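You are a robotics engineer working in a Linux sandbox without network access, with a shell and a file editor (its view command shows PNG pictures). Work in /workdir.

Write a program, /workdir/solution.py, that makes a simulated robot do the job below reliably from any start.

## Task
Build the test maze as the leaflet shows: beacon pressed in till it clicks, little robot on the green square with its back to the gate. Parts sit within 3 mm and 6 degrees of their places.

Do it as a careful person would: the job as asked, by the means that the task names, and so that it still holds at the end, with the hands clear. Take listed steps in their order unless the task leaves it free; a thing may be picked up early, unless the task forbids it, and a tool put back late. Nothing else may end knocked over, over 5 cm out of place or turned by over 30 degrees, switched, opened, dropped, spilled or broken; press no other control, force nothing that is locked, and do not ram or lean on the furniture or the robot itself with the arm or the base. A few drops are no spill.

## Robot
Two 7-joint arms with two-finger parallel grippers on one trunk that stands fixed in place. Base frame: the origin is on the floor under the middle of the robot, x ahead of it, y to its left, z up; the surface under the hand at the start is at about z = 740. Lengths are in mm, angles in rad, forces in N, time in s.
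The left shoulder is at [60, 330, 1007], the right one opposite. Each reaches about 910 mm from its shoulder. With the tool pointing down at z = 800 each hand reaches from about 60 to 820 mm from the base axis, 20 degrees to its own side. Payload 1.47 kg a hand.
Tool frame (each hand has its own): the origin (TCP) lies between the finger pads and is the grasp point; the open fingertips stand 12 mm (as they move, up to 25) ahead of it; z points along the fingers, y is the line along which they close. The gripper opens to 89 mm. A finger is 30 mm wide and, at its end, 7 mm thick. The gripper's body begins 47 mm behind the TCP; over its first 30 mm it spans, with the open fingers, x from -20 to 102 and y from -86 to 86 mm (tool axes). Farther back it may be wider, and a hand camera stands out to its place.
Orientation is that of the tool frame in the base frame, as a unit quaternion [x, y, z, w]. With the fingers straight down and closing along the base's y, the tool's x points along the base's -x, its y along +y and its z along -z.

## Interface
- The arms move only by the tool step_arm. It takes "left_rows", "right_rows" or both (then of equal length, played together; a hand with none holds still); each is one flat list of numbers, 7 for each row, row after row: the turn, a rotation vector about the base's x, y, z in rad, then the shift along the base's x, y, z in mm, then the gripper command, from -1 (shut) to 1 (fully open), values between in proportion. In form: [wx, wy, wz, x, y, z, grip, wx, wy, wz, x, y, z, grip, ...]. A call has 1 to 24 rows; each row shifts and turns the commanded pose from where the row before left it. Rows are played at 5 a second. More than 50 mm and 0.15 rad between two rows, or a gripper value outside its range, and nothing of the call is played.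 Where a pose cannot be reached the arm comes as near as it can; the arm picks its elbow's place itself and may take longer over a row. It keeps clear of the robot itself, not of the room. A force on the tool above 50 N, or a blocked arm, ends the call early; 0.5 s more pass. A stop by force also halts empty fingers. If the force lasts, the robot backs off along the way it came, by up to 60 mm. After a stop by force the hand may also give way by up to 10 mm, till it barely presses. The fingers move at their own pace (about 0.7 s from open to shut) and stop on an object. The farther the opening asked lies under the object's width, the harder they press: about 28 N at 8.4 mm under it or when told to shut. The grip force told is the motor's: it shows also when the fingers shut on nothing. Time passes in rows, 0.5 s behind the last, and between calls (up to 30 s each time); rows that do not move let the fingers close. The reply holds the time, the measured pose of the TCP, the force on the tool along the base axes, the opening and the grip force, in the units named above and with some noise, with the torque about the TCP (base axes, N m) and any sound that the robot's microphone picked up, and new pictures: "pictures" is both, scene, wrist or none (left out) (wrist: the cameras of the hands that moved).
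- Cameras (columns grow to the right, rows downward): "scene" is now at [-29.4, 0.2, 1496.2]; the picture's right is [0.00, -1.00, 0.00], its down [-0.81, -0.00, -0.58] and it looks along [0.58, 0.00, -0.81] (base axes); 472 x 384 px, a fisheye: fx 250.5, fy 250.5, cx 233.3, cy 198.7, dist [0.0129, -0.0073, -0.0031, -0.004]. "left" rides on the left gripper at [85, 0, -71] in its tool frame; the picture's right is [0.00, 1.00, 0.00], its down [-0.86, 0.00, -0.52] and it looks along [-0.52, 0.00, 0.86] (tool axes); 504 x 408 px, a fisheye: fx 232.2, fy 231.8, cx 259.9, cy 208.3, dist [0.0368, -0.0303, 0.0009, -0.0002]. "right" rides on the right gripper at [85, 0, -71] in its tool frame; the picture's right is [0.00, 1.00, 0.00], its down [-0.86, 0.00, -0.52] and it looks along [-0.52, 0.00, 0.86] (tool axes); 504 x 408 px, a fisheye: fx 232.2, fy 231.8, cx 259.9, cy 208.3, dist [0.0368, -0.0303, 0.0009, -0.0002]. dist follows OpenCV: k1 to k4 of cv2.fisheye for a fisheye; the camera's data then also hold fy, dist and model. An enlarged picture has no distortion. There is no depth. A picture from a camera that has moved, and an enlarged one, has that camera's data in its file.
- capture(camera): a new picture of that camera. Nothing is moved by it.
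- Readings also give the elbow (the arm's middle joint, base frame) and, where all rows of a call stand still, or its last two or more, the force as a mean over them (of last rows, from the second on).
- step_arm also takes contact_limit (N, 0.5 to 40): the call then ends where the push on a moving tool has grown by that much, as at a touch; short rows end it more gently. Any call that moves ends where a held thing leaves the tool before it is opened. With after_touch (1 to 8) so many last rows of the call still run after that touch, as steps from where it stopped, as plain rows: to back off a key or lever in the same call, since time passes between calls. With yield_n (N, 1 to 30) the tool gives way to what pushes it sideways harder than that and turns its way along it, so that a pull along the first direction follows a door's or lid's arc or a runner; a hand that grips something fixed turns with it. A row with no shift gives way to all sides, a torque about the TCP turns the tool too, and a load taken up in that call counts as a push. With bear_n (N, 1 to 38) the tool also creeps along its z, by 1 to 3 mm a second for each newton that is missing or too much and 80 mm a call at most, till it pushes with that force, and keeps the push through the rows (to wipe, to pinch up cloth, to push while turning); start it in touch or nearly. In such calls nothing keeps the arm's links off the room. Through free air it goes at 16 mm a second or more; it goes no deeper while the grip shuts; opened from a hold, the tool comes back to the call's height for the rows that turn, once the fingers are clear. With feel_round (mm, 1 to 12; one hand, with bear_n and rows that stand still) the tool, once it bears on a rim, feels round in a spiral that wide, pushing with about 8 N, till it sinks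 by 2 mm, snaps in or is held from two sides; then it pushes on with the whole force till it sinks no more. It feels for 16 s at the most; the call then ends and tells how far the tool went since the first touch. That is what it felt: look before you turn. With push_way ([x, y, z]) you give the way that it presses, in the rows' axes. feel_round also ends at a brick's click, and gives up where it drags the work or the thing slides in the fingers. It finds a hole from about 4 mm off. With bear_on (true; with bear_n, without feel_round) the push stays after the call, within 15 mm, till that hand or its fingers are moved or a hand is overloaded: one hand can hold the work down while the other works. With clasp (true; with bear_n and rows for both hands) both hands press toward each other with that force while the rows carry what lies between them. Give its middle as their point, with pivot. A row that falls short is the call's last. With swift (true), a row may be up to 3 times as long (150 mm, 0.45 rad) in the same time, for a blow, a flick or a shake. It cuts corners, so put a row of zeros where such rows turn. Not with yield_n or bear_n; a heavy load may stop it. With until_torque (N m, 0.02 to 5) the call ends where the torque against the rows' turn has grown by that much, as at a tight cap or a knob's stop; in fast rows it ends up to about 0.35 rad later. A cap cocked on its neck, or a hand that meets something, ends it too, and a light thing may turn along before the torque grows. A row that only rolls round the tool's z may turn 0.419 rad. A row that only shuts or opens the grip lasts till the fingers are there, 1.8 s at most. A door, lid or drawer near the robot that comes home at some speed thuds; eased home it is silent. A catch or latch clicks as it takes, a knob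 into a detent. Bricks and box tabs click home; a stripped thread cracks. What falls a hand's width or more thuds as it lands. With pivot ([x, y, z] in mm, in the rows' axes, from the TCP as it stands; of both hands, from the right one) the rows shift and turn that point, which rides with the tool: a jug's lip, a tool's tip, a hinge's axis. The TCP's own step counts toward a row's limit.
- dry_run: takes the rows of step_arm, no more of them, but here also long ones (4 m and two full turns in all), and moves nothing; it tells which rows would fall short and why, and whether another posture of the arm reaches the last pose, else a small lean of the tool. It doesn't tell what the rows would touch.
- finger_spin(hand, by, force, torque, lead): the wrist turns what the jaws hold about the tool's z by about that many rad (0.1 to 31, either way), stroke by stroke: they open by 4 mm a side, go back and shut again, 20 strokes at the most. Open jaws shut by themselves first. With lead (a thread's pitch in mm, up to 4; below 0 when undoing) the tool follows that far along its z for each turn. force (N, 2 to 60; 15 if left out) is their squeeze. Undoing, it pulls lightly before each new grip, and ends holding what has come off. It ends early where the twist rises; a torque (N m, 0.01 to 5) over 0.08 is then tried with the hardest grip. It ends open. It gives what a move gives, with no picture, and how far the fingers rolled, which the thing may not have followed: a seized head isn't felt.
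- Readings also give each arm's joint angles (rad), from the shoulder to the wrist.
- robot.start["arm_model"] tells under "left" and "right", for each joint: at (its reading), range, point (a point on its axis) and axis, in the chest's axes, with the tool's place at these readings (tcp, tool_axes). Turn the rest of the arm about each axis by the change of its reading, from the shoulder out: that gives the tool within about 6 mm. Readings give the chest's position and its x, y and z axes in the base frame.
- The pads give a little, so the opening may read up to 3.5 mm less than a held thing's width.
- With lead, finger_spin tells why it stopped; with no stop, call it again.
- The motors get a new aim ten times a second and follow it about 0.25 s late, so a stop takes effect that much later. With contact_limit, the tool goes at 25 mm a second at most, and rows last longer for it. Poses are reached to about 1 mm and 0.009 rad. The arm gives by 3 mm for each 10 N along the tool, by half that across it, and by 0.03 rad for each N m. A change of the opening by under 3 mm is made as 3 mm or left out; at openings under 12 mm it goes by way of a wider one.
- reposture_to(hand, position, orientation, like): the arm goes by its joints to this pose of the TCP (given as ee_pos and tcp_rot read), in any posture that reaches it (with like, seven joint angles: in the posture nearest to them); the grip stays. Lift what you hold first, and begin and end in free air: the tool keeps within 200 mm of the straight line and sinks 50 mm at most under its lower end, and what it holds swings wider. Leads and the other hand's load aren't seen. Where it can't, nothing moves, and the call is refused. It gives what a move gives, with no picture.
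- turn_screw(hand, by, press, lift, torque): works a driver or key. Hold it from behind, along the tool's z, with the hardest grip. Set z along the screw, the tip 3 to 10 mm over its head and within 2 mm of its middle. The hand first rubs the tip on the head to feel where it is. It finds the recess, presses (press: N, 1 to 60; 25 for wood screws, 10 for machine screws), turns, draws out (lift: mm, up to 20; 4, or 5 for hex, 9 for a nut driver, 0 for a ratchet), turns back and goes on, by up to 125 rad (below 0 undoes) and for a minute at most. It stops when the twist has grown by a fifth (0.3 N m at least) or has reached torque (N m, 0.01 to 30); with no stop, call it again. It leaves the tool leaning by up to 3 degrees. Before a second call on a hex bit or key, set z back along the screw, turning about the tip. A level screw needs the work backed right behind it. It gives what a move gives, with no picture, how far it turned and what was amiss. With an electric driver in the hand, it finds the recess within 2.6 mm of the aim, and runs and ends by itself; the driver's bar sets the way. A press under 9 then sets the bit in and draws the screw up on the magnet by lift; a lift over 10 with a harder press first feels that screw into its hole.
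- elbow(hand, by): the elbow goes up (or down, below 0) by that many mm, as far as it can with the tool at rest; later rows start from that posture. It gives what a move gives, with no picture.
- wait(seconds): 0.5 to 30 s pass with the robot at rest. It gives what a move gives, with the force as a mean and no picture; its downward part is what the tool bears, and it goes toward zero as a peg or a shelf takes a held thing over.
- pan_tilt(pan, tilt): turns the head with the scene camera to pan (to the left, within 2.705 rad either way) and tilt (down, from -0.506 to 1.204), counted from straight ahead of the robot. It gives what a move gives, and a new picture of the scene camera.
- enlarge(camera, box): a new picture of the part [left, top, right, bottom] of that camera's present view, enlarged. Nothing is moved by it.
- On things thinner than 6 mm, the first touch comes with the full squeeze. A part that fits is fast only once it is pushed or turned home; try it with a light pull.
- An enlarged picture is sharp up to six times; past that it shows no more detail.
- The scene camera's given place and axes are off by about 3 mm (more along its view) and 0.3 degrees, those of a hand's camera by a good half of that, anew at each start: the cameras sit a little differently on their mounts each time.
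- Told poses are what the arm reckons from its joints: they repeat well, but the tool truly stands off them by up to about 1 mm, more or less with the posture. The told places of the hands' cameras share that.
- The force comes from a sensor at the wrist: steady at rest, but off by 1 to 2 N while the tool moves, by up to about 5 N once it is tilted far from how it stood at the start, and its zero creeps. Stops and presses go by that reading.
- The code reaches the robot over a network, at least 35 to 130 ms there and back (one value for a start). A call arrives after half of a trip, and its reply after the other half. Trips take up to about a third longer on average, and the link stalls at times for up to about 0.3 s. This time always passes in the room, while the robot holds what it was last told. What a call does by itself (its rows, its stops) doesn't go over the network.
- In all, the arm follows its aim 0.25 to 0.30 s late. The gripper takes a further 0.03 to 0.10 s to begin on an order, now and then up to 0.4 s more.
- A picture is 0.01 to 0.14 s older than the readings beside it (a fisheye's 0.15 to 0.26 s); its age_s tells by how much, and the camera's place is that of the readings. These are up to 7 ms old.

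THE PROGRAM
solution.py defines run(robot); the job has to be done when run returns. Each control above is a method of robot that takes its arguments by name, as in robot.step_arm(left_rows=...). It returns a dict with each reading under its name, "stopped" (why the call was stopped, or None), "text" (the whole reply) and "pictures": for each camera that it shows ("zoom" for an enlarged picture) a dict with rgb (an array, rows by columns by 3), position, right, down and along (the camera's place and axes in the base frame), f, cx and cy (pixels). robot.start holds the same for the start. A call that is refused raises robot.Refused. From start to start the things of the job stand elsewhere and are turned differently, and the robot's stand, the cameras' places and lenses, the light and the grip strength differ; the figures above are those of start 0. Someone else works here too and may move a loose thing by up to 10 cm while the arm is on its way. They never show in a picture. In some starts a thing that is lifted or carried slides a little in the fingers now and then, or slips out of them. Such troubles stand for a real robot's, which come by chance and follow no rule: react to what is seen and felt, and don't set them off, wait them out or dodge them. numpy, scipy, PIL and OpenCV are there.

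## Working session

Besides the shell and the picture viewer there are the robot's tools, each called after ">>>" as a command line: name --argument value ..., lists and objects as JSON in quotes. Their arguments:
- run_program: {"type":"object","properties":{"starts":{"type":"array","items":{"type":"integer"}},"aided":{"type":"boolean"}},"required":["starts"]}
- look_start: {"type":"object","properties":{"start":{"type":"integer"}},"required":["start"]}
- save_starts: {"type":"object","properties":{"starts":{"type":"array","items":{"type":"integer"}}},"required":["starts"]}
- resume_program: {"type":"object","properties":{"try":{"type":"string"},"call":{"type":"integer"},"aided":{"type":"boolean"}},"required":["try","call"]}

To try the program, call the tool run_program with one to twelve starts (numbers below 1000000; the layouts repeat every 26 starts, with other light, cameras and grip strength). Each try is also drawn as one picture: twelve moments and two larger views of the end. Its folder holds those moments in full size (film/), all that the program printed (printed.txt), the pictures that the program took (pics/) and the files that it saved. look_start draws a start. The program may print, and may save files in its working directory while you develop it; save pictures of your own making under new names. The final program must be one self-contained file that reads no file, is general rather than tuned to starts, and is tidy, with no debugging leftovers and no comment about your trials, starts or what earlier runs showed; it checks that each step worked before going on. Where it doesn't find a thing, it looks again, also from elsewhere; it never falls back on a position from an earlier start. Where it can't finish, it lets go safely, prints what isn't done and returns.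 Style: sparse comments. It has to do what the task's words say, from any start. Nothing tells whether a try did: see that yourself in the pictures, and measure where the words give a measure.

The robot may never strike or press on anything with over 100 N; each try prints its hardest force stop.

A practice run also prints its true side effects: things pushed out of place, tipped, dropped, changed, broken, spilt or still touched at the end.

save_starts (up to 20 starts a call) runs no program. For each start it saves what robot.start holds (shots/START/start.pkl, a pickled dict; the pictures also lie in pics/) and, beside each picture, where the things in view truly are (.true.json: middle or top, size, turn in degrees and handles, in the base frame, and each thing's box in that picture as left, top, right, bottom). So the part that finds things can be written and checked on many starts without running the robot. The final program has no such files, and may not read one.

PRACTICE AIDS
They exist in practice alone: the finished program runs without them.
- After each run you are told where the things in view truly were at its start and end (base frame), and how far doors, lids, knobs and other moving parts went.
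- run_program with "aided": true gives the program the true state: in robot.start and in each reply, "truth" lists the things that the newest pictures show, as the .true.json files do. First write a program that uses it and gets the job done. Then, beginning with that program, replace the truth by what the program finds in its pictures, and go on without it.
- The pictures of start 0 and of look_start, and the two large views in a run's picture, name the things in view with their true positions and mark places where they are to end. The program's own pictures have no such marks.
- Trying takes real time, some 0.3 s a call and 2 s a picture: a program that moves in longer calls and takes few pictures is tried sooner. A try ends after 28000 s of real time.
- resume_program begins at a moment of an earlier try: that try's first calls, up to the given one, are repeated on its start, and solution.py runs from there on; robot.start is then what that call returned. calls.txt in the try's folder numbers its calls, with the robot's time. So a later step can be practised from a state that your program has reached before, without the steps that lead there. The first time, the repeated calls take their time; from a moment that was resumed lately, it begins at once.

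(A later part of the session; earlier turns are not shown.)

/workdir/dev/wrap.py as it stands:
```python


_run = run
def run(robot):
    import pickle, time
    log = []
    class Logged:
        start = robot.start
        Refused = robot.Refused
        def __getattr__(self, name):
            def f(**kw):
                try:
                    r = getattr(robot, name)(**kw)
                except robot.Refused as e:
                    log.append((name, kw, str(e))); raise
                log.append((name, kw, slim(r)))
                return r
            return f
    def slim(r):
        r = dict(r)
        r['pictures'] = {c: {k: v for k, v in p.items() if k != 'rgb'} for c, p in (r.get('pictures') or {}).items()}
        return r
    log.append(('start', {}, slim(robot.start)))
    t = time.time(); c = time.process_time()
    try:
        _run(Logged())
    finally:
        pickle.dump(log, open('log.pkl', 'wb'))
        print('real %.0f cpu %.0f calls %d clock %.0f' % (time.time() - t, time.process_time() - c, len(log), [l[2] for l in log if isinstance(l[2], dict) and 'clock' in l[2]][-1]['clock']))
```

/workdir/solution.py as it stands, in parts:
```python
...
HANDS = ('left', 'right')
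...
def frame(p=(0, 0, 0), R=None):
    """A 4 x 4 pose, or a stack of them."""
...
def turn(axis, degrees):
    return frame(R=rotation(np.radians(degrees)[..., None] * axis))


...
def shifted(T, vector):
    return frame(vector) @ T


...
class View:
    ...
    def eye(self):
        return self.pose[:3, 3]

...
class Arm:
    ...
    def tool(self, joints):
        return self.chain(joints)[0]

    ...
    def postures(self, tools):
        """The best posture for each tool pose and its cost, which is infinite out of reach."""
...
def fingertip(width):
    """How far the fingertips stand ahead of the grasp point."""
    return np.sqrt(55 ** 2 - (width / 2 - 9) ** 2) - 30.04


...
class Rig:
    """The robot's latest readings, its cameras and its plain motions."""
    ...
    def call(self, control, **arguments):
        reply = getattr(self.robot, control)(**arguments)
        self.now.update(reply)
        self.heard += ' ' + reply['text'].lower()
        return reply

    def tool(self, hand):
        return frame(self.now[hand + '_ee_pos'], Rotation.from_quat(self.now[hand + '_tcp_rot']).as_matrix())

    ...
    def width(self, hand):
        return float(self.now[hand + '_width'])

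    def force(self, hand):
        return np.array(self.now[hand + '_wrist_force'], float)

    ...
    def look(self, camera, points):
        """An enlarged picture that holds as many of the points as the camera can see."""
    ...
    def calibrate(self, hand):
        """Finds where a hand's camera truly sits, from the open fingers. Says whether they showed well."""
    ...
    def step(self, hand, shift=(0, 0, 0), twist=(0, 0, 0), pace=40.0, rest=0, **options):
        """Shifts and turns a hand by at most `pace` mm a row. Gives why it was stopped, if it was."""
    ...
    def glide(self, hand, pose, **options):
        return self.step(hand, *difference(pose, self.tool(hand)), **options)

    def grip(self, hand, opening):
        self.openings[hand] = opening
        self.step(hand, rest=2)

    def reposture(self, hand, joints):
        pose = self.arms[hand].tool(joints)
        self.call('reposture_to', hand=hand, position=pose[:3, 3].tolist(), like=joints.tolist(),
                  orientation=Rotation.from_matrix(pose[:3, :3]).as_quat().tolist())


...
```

View /workdir/pics/robot.png

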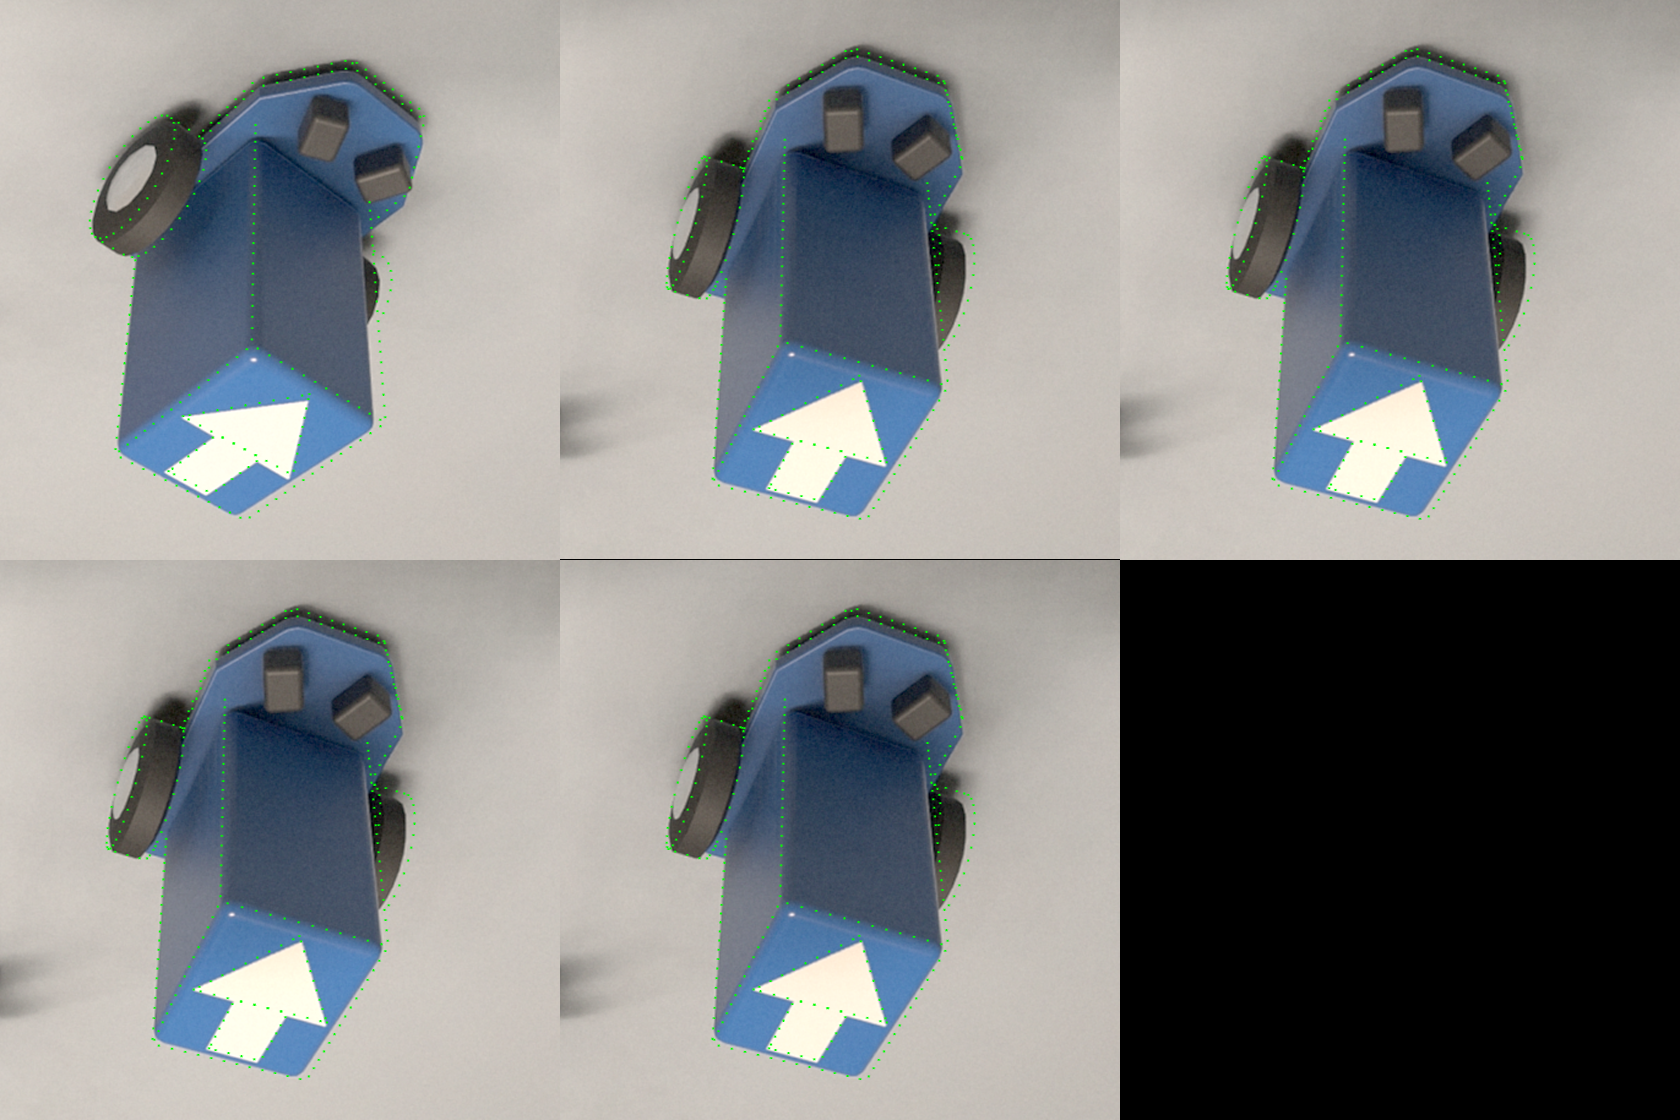

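View /workdir/pics/beacon.png

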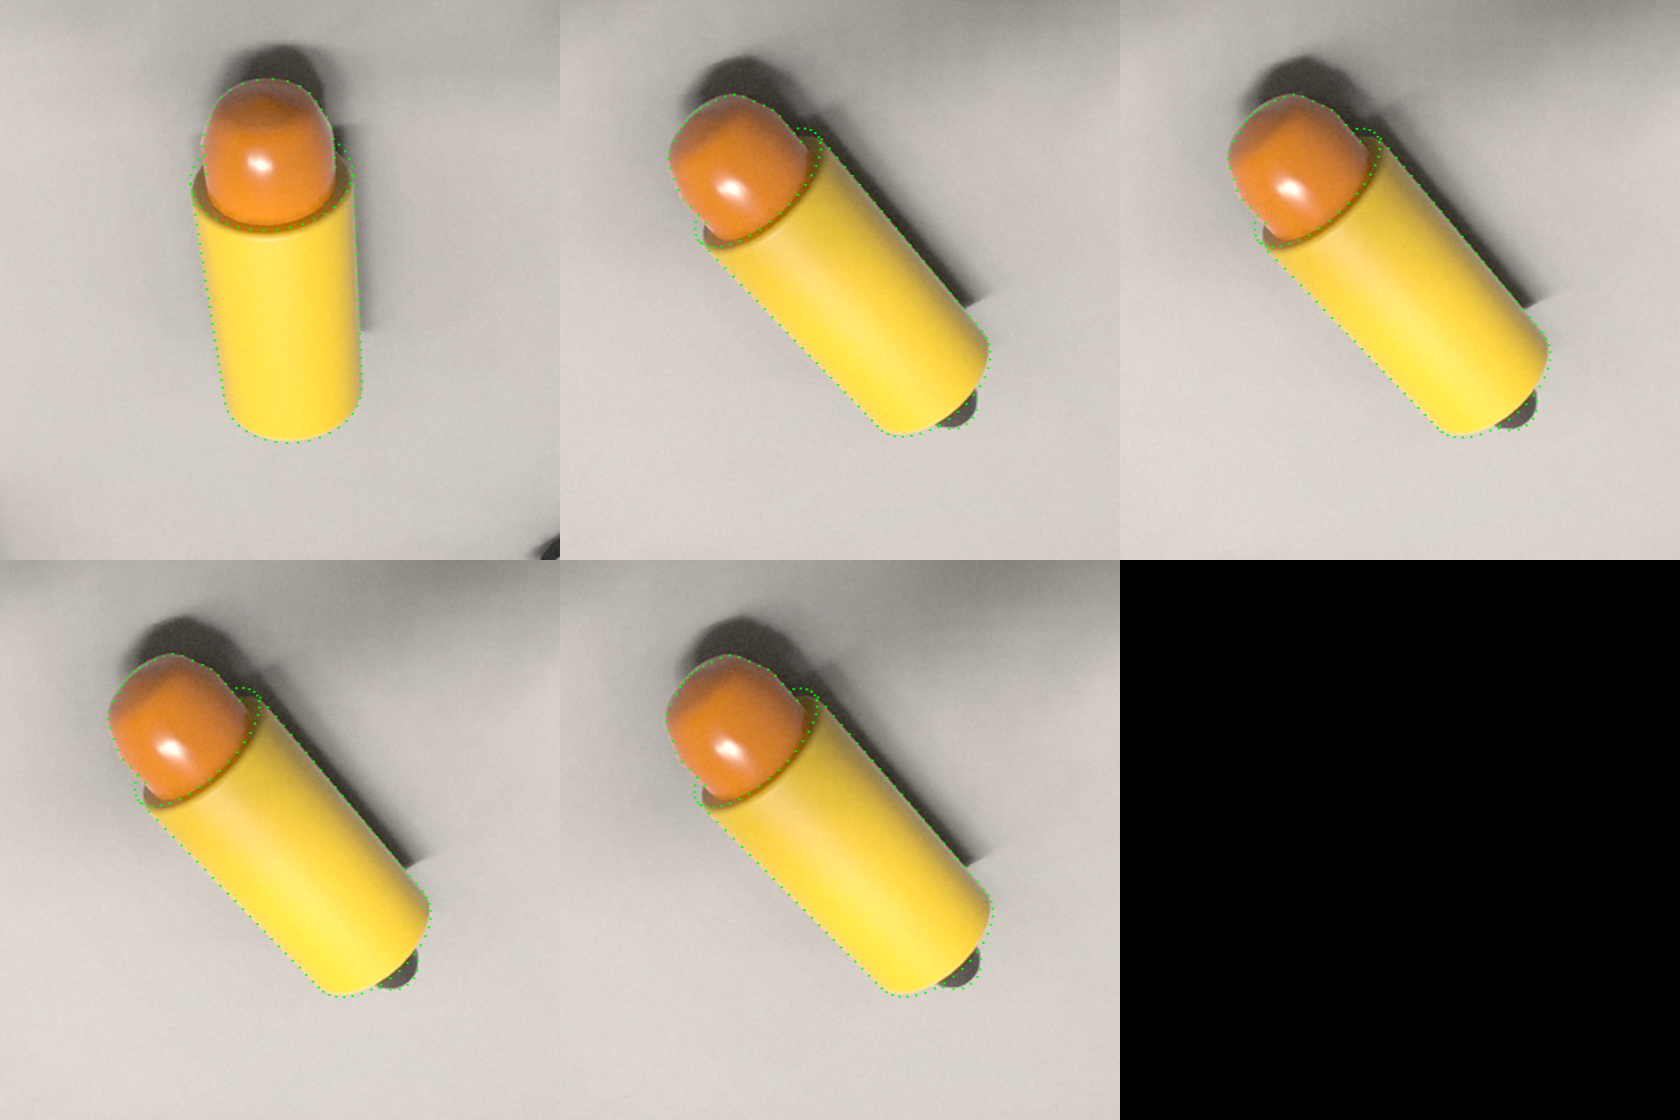

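```bash
cd /workdir && cat > dev/t3.py <<'E'
def pointing_down(position, yaw, tilt=0):
    return frame(position) @ turn(Z, yaw) @ turn(Y, 180 + tilt)

def run(robot):
    rig = Rig(robot)
    def park(hand):
        arm = rig.arms[hand]
        rig.reposture(hand, arm.postures(pointing_down((230, 480 * arm.side, 1120), 90 * arm.side)[None])[0][0])
    for hand in HANDS: park(hand)
    for hand, items, spots in (('left', [((530,497,766),40),((435,416,752),42),((413,236,763),30)], [(350,120),(760,470)]), ('right',[((389,-220,758),44)], [(340,-80),(640,-460)])):
        arm = rig.arms[hand]
        rig.call('wait', seconds=0.5)
        print(rig.calibrate(hand), rig.corrections[hand][:3,3].round(2))
        for P, half in items:
            for yaw, tilt in ((0,10),(50,-10),(100,20),(150,0),(200,20),(250,-5),(300,20),(120,-25)):
                T = pointing_down((0,0,0), yaw*arm.side, -tilt)
                T[:3,3] = np.array(P) - T[:3,:3] @ np.array((5,0,135))
                q,c = arm.postures(T[None])
                if c[0] < 5 and T[2,3] > 850:
                    try:
                        rig.step(hand,(0,0,60)); rig.reposture(hand, arm.postures(shifted(T,(0,0,60))[None])[0][0]); rig.glide(hand,T,rest=3)
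                    except robot.Refused as e:
                        print('refused', str(e)[:80]); continue
                    rig.look(hand, P + half*np.vstack([np.eye(3),-np.eye(3)]))
        for x,y in spots:
            rig.step(hand,(0,0,80))
            T = pointing_down((x,y,900), 90*arm.side)
            rig.reposture(hand, arm.postures(T[None])[0][0])
            for w in (89, 20):
                rig.grip(hand, w)
                rig.glide(hand, pointing_down((x,y,740+fingertip(w)+8), 90*arm.side), rest=2)
                f0 = rig.force(hand)
                st = rig.step(hand, (0,0,-14), pace=1.0, contact_limit=4)
                r = rig.call('wait', seconds=0.5)
                print(hand,x,y,w,rig.width(hand),st,'tip z %.2f'%(rig.tool(hand)[2,3]-fingertip(rig.width(hand))),rig.force(hand)-f0)
                rig.step(hand,(0,0,30))
            rig.grip(hand,89)
        rig.step(hand,(0,0,100)); park(hand)
E
cat src/*.py dev/t3.py dev/wrap.py > solution.py
```

```text
(no output)
```

>>> run_program --starts '[0]'

```text
start 0: the program ran to its end; ended at 292 s after 193 calls; force stops 0; side effects: none; picture: runs/012_start0/film.png
truly, at the start (base frame, mm): maze post middle [413.0, 236.0, 763.0], turned 91.0 degrees; maze post middle [562.0, 420.0, 763.0], turned -31.0 degrees; maze post middle [638.0, 397.0, 763.0], turned -11.0 degrees; maze post middle [707.0, 224.0, 763.0], turned 160.0 degrees; maze post middle [746.0, 238.0, 763.0], turned -23.0 degrees; maze post middle [439.0, 303.0, 763.0], turned 137.0 degrees; maze wall middle [389.0, -220.0, 758.0], turned 60.0 degrees; maze wall middle [698.0, -238.0, 763.0], turned -59.0 degrees; maze wall middle [874.0, -180.0, 758.0], turned 118.0 degrees; maze wall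 middle [480.0, -211.0, 758.0], turned 35.0 degrees; maze wall middle [376.0, -325.0, 758.0], turned 87.0 degrees; maze wall middle [786.0, -277.0, 758.0], turned -78.0 degrees; green gate middle [464.0, -304.0, 758.0], turned -93.0 degrees; little robot middle [530.0, 497.0, 766.0], turned 47.0 degrees; beacon middle [435.0, 416.0, 752.0], turned -176.0 degrees; post holder middle [600.0, 300.0, 748.0], turned -90.0 degrees
truly, at the end (base frame, mm): maze post middle [413.0, 236.0, 763.0], turned 91.0 degrees; maze post middle [562.0, 420.0, 763.0], turned -31.0 degrees; maze post middle [638.0, 397.0, 763.0], turned -11.0 degrees; maze post middle [707.0, 224.0, 763.0], turned 160.0 degrees; maze post middle [746.0, 238.0, 763.0], turned -23.0 degrees; maze post middle [439.0, 303.0, 763.0], turned 137.0 degrees; maze wall middle [389.0, -220.0, 758.0], turned 60.0 degrees; maze wall middle [698.0, -238.0, 763.0], turned -59.0 degrees; maze wall middle [874.0, -180.0, 758.0], turned 118.0 degrees; maze wall middle [480.0, -211.0, 758.0], turned 35.0 degrees; maze wall middle [376.0, -325.0, 758.0], turned 87.0 degrees; maze wall middle [786.0, -277.0, 758.0], turned -78.0 degrees; green gate middle [464.0, -304.0, 758.0], turned -93.0 degrees; little robot middle [530.0, 497.0, 766.0], turned 47.0 degrees; beacon middle [435.0, 416.0, 752.0], turned -176.0 degrees
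True [-0.02 -1.01  1.7 ]
left 350 120 89 88.8 stopped in row 11 (left hand): the force on the tool changed by as much as was asked; the commanded pose now lies on the row's line, as far along as the tool got tip z 740.45 [-0.1 -0.1  0.7]
left 350 120 20 19.5 stopped in row 10 (left hand): the force on the tool changed by as much as was asked; the commanded pose now lies on the row's line, as far along as the tool got tip z 740.15 [-0.1 -0.1 -0.5]
left 760 470 89 88.8 None tip z 1109.85 [-0.3  0.4  0.1]
left 760 470 20 19.5 None tip z 1091.55 [-0.4  0.5  0. ]
True [ 0.25  0.05 -3.91]
right 340 -80 89 88.8 stopped in row 11 (right hand): the force on the tool changed by as much as was asked; the commanded pose now lies on the row's line, as far along as the tool got tip z 740.05 [-0.4  0.   0.4]
right 340 -80 20 19.9 stopped in row 11 (right hand): the force on the tool changed by as much as was asked; the commanded pose now lies on the row's line, as far along as the tool got tip z 740.15 [-0.1  0.1  0.1]
right 640 -460 89 88.8 stopped in row 12 (right hand): the force on the tool changed by as much as was asked; the commanded pose now lies on the row's line, as far along as the tool got tip z 739.85 [-0.2  0.2  1.2]
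right 640 -460 20 19.5 stopped in row 12 (right hand): the force on the tool changed by as much as was asked; the commanded pose now lies on the row's line, as far along as the tool got tip z 740.05 [0.3 0.  0.1]
real 159 cpu 1 calls 194 clock 292
```

```bash
cd /workdir && ls -la && wc -l src/*.py dev/*.py
```

```text
total 96
drwxr-xr-x  8 agent agent  4096 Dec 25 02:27 .
drwxr-xr-x 22 root  root   4096 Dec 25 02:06 ..
drwxr-xr-x  2 agent agent  4096 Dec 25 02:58 dev
drwxr-xr-x  2 agent agent  4096 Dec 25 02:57 pics
drwxr-xr-x 33 agent agent  4096 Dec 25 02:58 runs
drwxr-xr-x 15 agent agent  4096 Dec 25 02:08 shots
-rw-r--r--  1 agent agent 59437 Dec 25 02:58 solution.py
drwxr-xr-x  2 agent agent  4096 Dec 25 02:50 src
drwxr-xr-x  3 agent agent  4096 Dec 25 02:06 start0
   89 src/10_geometry.py
  258 src/20_shapes.py
  342 src/30_vision.py
  149 src/40_arm.py
  195 src/45_scene.py
  117 src/50_rig.py
   37 dev/base.py
   22 dev/close.py
   21 dev/detect.py
   74 dev/lib.py
   16 dev/mont.py
   36 dev/t1.py
   49 dev/t2.py
   38 dev/t3.py
   30 dev/util.py
   29 dev/wrap.py
 1502 total
```

```bash
cd /workdir && cat src/10_geometry.py src/20_shapes.py
```

```text
"""Builds the test maze from its leaflet: posts, beacon, walls, little robot, gate."""
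import itertools

import cv2
import numpy as np
from scipy.spatial import ConvexHull
from scipy.spatial.transform import Rotation

X, Y, Z = np.eye(3)
HANDS = ('left', 'right')
RNG = np.random.default_rng(0)


# ---------------------------------------------------------------- frames

def frame(p=(0, 0, 0), R=None):
    """A 4 x 4 pose, or a stack of them."""
    p = np.asarray(p, float)
    R = np.eye(3) if R is None else np.asarray(R)
    T = np.zeros(np.broadcast_shapes(p.shape[:-1], R.shape[:-2]) + (4, 4))
    T[..., :3, :3], T[..., :3, 3], T[..., 3, 3] = R, p, 1
    return T


def rotation(vector):
    vector = np.asarray(vector, float)
    return Rotation.from_rotvec(vector.reshape(-1, 3)).as_matrix().reshape(vector.shape + (3,))


def turn(axis, degrees):
    return frame(R=rotation(np.radians(degrees)[..., None] * axis))


def rotvec(R):
    return Rotation.from_matrix(R.reshape(-1, 3, 3)).as_rotvec().reshape(R.shape[:-1])


def inverse(T):
    R = np.swapaxes(T[..., :3, :3], -1, -2)
    return frame(-(R @ T[..., :3, 3:])[..., 0], R)


def apply(T, points):
    return points @ np.swapaxes(T[..., :3, :3], -1, -2) + T[..., None, :3, 3]


def shifted(T, vector):
    return frame(vector) @ T


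def nudged(T, steps, about):
    """T shifted by steps[..., :3] and turned by steps[..., 3:] about a point."""
    R = rotation(steps[..., 3:])
    return frame(about + steps[..., :3] - R @ about, R) @ T


def difference(A, B):
    """The shift and the rotation vector that take pose B to pose A."""
    return A[..., :3, 3] - B[..., :3, 3], rotvec(A[..., :3, :3] @ np.swapaxes(B[..., :3, :3], -1, -2))


def norm(v):
    return np.linalg.norm(v, axis=-1)


def unit(v):
    return v / (norm(v)[..., None] + 1e-12)


def ramp(value, low, high):
    return np.clip((value - low) / (high - low), 0, 1)


def combinations(*values):
    return np.array(list(itertools.product(*values)), float)


def heading(T):
    return np.degrees(np.arctan2(T[1, 0], T[0, 0]))


def lean(T):
    return np.degrees(np.arccos(np.clip(T[..., 2, 2], -1, 1)))


def levelled(T):
    return frame(T[:3, 3]) @ turn(Z, heading(T))


# ---------------------------------------------------------------- shapes

GREY, RED, GREEN, YELLOW, ORANGE, BLUE, WOOD, DARK, PLAIN = range(9)
PITCH, SLAB, HEIGHT, PEG = 84.0, 15.0, 36.0, 10.0


class Solid:
    """A convex piece with one colour, and perhaps another on top."""

    def __init__(self, points, colour, top=None):
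        self.points = np.array(points, float)
        planes = ConvexHull(self.points).equations
        self.planes = planes[np.unique(planes.round(4) + 0.0, axis=0, return_index=True)[1]]
        on = abs(self.planes[:, :3] @ self.points.T + self.planes[:, 3:]) < 1e-4
        self.faces, self.edges = [], []
        for plane, mask in zip(self.planes, on):
            normal, corners = plane[:3], self.points[mask]
            spokes = corners - corners.mean(0)
            order = np.argsort(np.arctan2(np.cross(spokes[0], spokes) @ normal, spokes @ spokes[0]))
            self.faces.append((corners[order], normal, top if top is not None and normal[2] > 0.99 else colour))
        for i, j in itertools.combinations(range(len(on)), 2):
            ends = self.points[on[i] & on[j]]
            if len(ends) >= 2:
                along = ends @ np.cross(self.planes[i, :3], self.planes[j, :3])
                self.edges.append((ends[[along.argmin(), along.argmax()]], self.planes[i, :3], self.planes[j, :3]))


def ring(x, y, z):
    return [(a, b, z) for a in x for b in y]


def block(x, y, z, colour, top=None):
    return Solid(ring(x, y, z[0]) + ring(x, y, z[1]), colour, top)


def prism(outline, z, colour):
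    return Solid([(x, y, h) for x, y in outline for h in z], colour)


def lathe(profile, colour, T=np.eye(4), sides=20):
    angles = np.arange(sides) * 2 * np.pi / sides
    points = [(r * np.cos(a), r * np.sin(a), z) for r, z in profile for a in angles]
    return Solid(apply(T, np.array(points)), colour)


def span(half, middle=0.0):
    return middle - half, middle + half


def boxes_of(*extents):
    """Boxes, given by their x, y and z ranges, as poses and half sizes."""
    extents = np.sort(np.array(extents, float), -1)
    return frame(extents.mean(-1)), (extents[..., 1] - extents[..., 0]) / 2


class Shape:
    """Convex solids, sampled along their edges and over their faces, and boxes that bound them."""

    def __init__(self, solids, extents, spacing=2.0):
        self.solids = solids
        self.boxes, self.halves = boxes_of(*extents)
        self.corners = np.vstack([s.points for s in solids])
        self.middle = (self.corners.min(0) + self.corners.max(0)) / 2
        self.radius = norm(self.corners - self.middle).max()
        count = max(len(s.planes) for s in solids)
        self.planes = np.array([s.planes[np.arange(count) % len(s.planes)] for s in solids])
        edges, spots = [], []
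        for solid in solids:
            for (a, b), left, right in solid.edges:
                n = max(1, round(norm(b - a) / spacing))
                for t in (np.arange(n) + 0.5) / n:
                    edges.append([*(a + t * (b - a)), *unit(b - a), *left, *right, norm(b - a) / n])
            for corners, normal, colour in solid.faces:
                if colour < DARK:
                    spots += [[*p, *normal, area, colour] for p, area in face_spots(corners, normal, 2 * spacing)]
        edges, spots = np.array(edges), np.array(spots).reshape(-1, 8)
        self.edges = edges[~self.inside(edges[:, :3] + 0.03 * unit(edges[:, 6:9] + edges[:, 9:12]))]
        self.spots = spots[~self.inside(spots[:, :3] + 0.03 * spots[:, 3:6])]

    def inside(self, points):
        inside = np.zeros(len(points), bool)
        for solid in self.solids:
            inside |= (points @ solid.planes[:, :3].T + solid.planes[:, 3]).max(1) < -0.005
        return inside


def face_spots(corners, normal, spacing):
    sides = np.roll(corners, -1, 0) - corners
    u = unit(sides[norm(sides).argmax()])
    axes = np.array([u, np.cross(normal, u)])
    flat = (corners - corners[0]) @ axes.T
    low, size = flat.min(0), np.ptp(flat, axis=0)
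    counts = np.maximum(1, np.round(size / spacing)).astype(int)
    grid = (np.indices(counts).reshape(2, -1).T + 0.5) / counts * size + low
    points = corners[0] + grid @ axes
    keep = (np.cross(sides, points[:, None] - corners) @ normal).min(1) > -1e-6
    return [(p, size.prod() / counts.prod()) for p in points[keep]]


def post_solids(x=0.0, y=0.0, peg=True):
    solids = [block(span(4.5, x), span(4.5, y), (0, 35), GREY, RED)]
    for a, b in itertools.product((-1, 1), repeat=2):
        wide = (x + 2.4 * a, x + 8 * a), (y + 2.4 * b, y + 8 * b)
        narrow = (x + 3.5 * a, x + 8 * a), (y + 3.5 * b, y + 8 * b)
        solids.append(Solid(ring(*wide, 0) + ring(*wide, 34.8) + ring(*narrow, HEIGHT), GREY))
    if peg:
        solids.append(Solid(ring(span(5), span(5), 0) + ring(span(5), span(5), -8.5)
                            + ring(span(3.5), span(3.5), -PEG), GREY))
    return solids


def wall_shape(side, top):
    solids = [block(span(33.4), span(5), (0, HEIGHT), side, top)]
    for a in (-1, 1):
        solids.append(Solid(ring((33.4 * a, 37 * a), span(2), 35.4) + ring((33.4 * a, 37 * a), span(2), 3)
                            + ring((33.4 * a, 35.5 * a), span(1), 0), side))
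    return Shape(solids, [(span(33.4), span(5), (0, HEIGHT)), (span(37), span(2), (0, HEIGHT))])


def beacon_shape():
    return Shape([lathe([(12, 0), (12, 48)], YELLOW),
                  lathe([(9.4, 48), (9.4, 55), (7.2, 60), (3, 62)], ORANGE),
                  lathe([(4.8, 0), (4.8, -7.5), (3.2, -PEG)], DARK, sides=12)],
                 [(span(12), span(12), (0, 48)), (span(9), span(9), (48, 62)), (span(5), span(5), (-PEG, 0))])


def robot_shape():
    plate = [(x, y * s) for x, y in ((-25, 16), (13, 16), (25, 7.5)) for s in (-1, 1)]
    solids = [block((-22, 8), span(12), (5, 51.9), BLUE), prism(plate, (3, 5), BLUE),
              block((-20, -9), span(4), (51.9, 52), GREY),
              prism([(-9, -10), (-9, 10), (5.7, 0)], (51.9, 52), GREY)]
    for s in (-1, 1):
        solids.append(lathe([(11, -3), (11, 3)], DARK, frame((-9, 19.5 * s, 11)) @ turn(X, 90), 16))
    return Shape(solids, [((-22, 8), span(12), (0, 52)), ((-20, 2), span(22.5), (0, 22)),
                          (span(25), span(16), (0, 12))])


def node(row, column):
    """A grid point in the board's frame; rows count from the gate's side, columns from the left."""
    return np.array([(row - 1.5) * PITCH, (2 - column) * PITCH, 0])


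def slot(a, b):
    return frame((node(*a) + node(*b)) / 2) @ turn(Z, 90 * (a[0] == b[0]))


NODES = list(itertools.product(range(4), range(5)))
HOLES = [n for n in NODES if 0 < n[0] < 3 and 0 < n[1] < 4]
LINKS = [(a, b) for a in NODES for b in ((a[0] + 1, a[1]), (a[0], a[1] + 1)) if b in NODES]
INNER = [link for link in LINKS if link[0] in HOLES or link[1] in HOLES]
GATEWAY = ((0, 0), (0, 1))
START, SOCKET = node(0.5, 0.5), node(2.5, 0.5)


def board_shape():
    solids = [block(span(144), span(186), (-SLAB, 0), DARK)]
    extents = [(span(144), span(186), (-SLAB, 0))]
    for s in (-1, 1):
        extents += [(span(11), (186 * s, 206 * s), (-SLAB, 3 - SLAB)), (span(5), span(5, 196 * s), (-SLAB, 6 - SLAB))]
        solids.append(block(*extents[-2], PLAIN))
    for n in NODES:
        x, y, _ = node(*n)
        if n in HOLES:
            solids.append(block(span(5.3, x), span(5.3, y), (0, 0.02), DARK))
        else:
            solids += post_solids(x, y, peg=False)
            extents.append((span(8, x), span(8, y), (0, HEIGHT)))
    for a, b in LINKS:
        if (a, b) not in INNER + [GATEWAY]:
            x, y, _ = slot(a, b)[:3, 3]
            halves = (5, 33.4) if a[0] == b[0] else (33.4, 5)
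            extents.append((span(halves[0], x), span(halves[1], y), (0, HEIGHT)))
            solids.append(block(*extents[-1], GREY, RED))
    for (x, y, _), half, z, colour in ((START, 31, 0.02, GREEN), (SOCKET, 31, 0.02, YELLOW),
                                       (SOCKET, 15, 0.06, DARK), (SOCKET, 5.3, 0.1, DARK)):
        solids.append(block(span(half, x), span(half, y), (z - 0.02, z), colour))
    return Shape(solids, extents, spacing=4.0)


def leaflet_shape():
    """A sheet on a wedge; z runs up the sheet. Only its margin has a sure colour."""
    shape = Shape([Solid([(x, y, z) for x, z in ((0, 0), (0, 297), (4, -2), (133, 74)) for y in span(210)], GREY)],
                  [((0, 133), span(210), (-3, 297))], spacing=4.0)
    _, y, z, facing = shape.spots[:, :4].T
    shape.spots = shape.spots[(facing < -0.99) & ((abs(y) > 196) | (z < 10))]
    shape.edges = shape.edges[shape.edges[:, 0] < 0.1]
    return shape


def plain_shape(extent, colour, spacing, extents=None):
    return Shape([block(*extent, colour)], extents or [extent], spacing)


SHAPES = {
    'post': Shape(post_solids(), [(span(8), span(8), (0, HEIGHT)), (span(5), span(5), (-PEG, 0))]),
    'wall': wall_shape(GREY, RED),
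    'gate': wall_shape(GREEN, GREEN),
    'beacon': beacon_shape(),
    'robot': robot_shape(),
    'board': board_shape(),
    'post holder': plain_shape((span(100), span(50), (0, 16)), WOOD, 6),
    'wall holder': plain_shape((span(139), span(44), (0, 8)), WOOD, 6,
                               [(span(139), span(44), (0, 8)), (span(133), span(30), (0, 14))]),
    'leaflet': leaflet_shape(),
}
PARTS = {'post': 6, 'wall': 6, 'gate': 1, 'beacon': 1, 'robot': 1}


class Thing:
    def __init__(self, kind, pose, shape=None):
        self.kind, self.pose, self.shape = kind, pose, shape or SHAPES[kind]
        self.goal = None
        self.failures, self.score, self.quality = 0, 0.0, 0.0

    @property
    def middle(self):
        return apply(self.pose, self.shape.middle[None])[0]

    def __str__(self):
        return f'{self.kind} at {self.middle.round().astype(int).tolist()}'


def boxes_in(things):
    if not things:
        return np.zeros((0, 4, 4)), np.zeros((0, 3))
    return (np.concatenate([t.pose @ t.shape.boxes for t in things]),
            np.concatenate([t.shape.halves for t in things]))


def clearance(boxes, halves, others, cap=15.0, sweep=0.0):
    """The gap, up to cap, between each set of boxes and some things; with sweep, also on their way straight up."""
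    fixed, sizes = boxes_in(others)
    halves = np.broadcast_to(halves, boxes.shape[:-2] + (3,))
    extent, fixed_extent = ((abs(b[..., :3, :3]) @ h[..., None])[..., 0] for b, h in ((boxes, halves), (fixed, sizes)))
    low, high = boxes[..., :3, 3] - extent - cap, boxes[..., :3, 3] + extent + cap + sweep * Z
    fixed_low, fixed_high = fixed[:, :3, 3] - fixed_extent, fixed[:, :3, 3] + fixed_extent
    near = np.flatnonzero(((low.min((0, 1)) < fixed_high) & (high.max((0, 1)) > fixed_low)).all(1))
    touching = np.ones(low.shape[:2] + near.shape, bool)
    for k in range(3):
        touching &= (low[..., k, None] < fixed_high[near, k]) & (high[..., k, None] > fixed_low[near, k])
    n, k, j = np.nonzero(touching)
    A, B = boxes[n, k].astype(np.float32), fixed[near[j]].astype(np.float32)
    a, b = np.swapaxes(A[:, :3, :3], 1, 2), np.swapaxes(B[:, :3, :3], 1, 2)
    directions = np.concatenate([b, np.broadcast_to(np.float32(Z), b[:, :1].shape)], 1)
    axes = np.concatenate([a, b, np.cross(a[:, :, None], directions[:, None]).reshape(-1, 12, 3)], 1)
    usable, axes = norm(axes) > 0.05, unit(axes)
    reach = (abs(axes @ A[:, :3, :3]) @ halves[n, k, :, None] + abs(axes @ B[:, :3, :3]) @ sizes[near[j], :, None])[..., 0]
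    apart, rise = (axes @ (A - B)[:, :3, 3:])[..., 0], sweep * axes[..., 2]
    gaps = np.maximum(apart + np.minimum(rise, 0), -apart - np.maximum(rise, 0)) - reach
    least = np.full(len(boxes), cap)
    np.minimum.at(least, n, np.where(usable, gaps, -1e9).max(1))
    return least


def part_clearance(kind, poses, others, **options):
    return clearance(poses[:, None] @ SHAPES[kind].boxes, SHAPES[kind].halves, others, **options)
```

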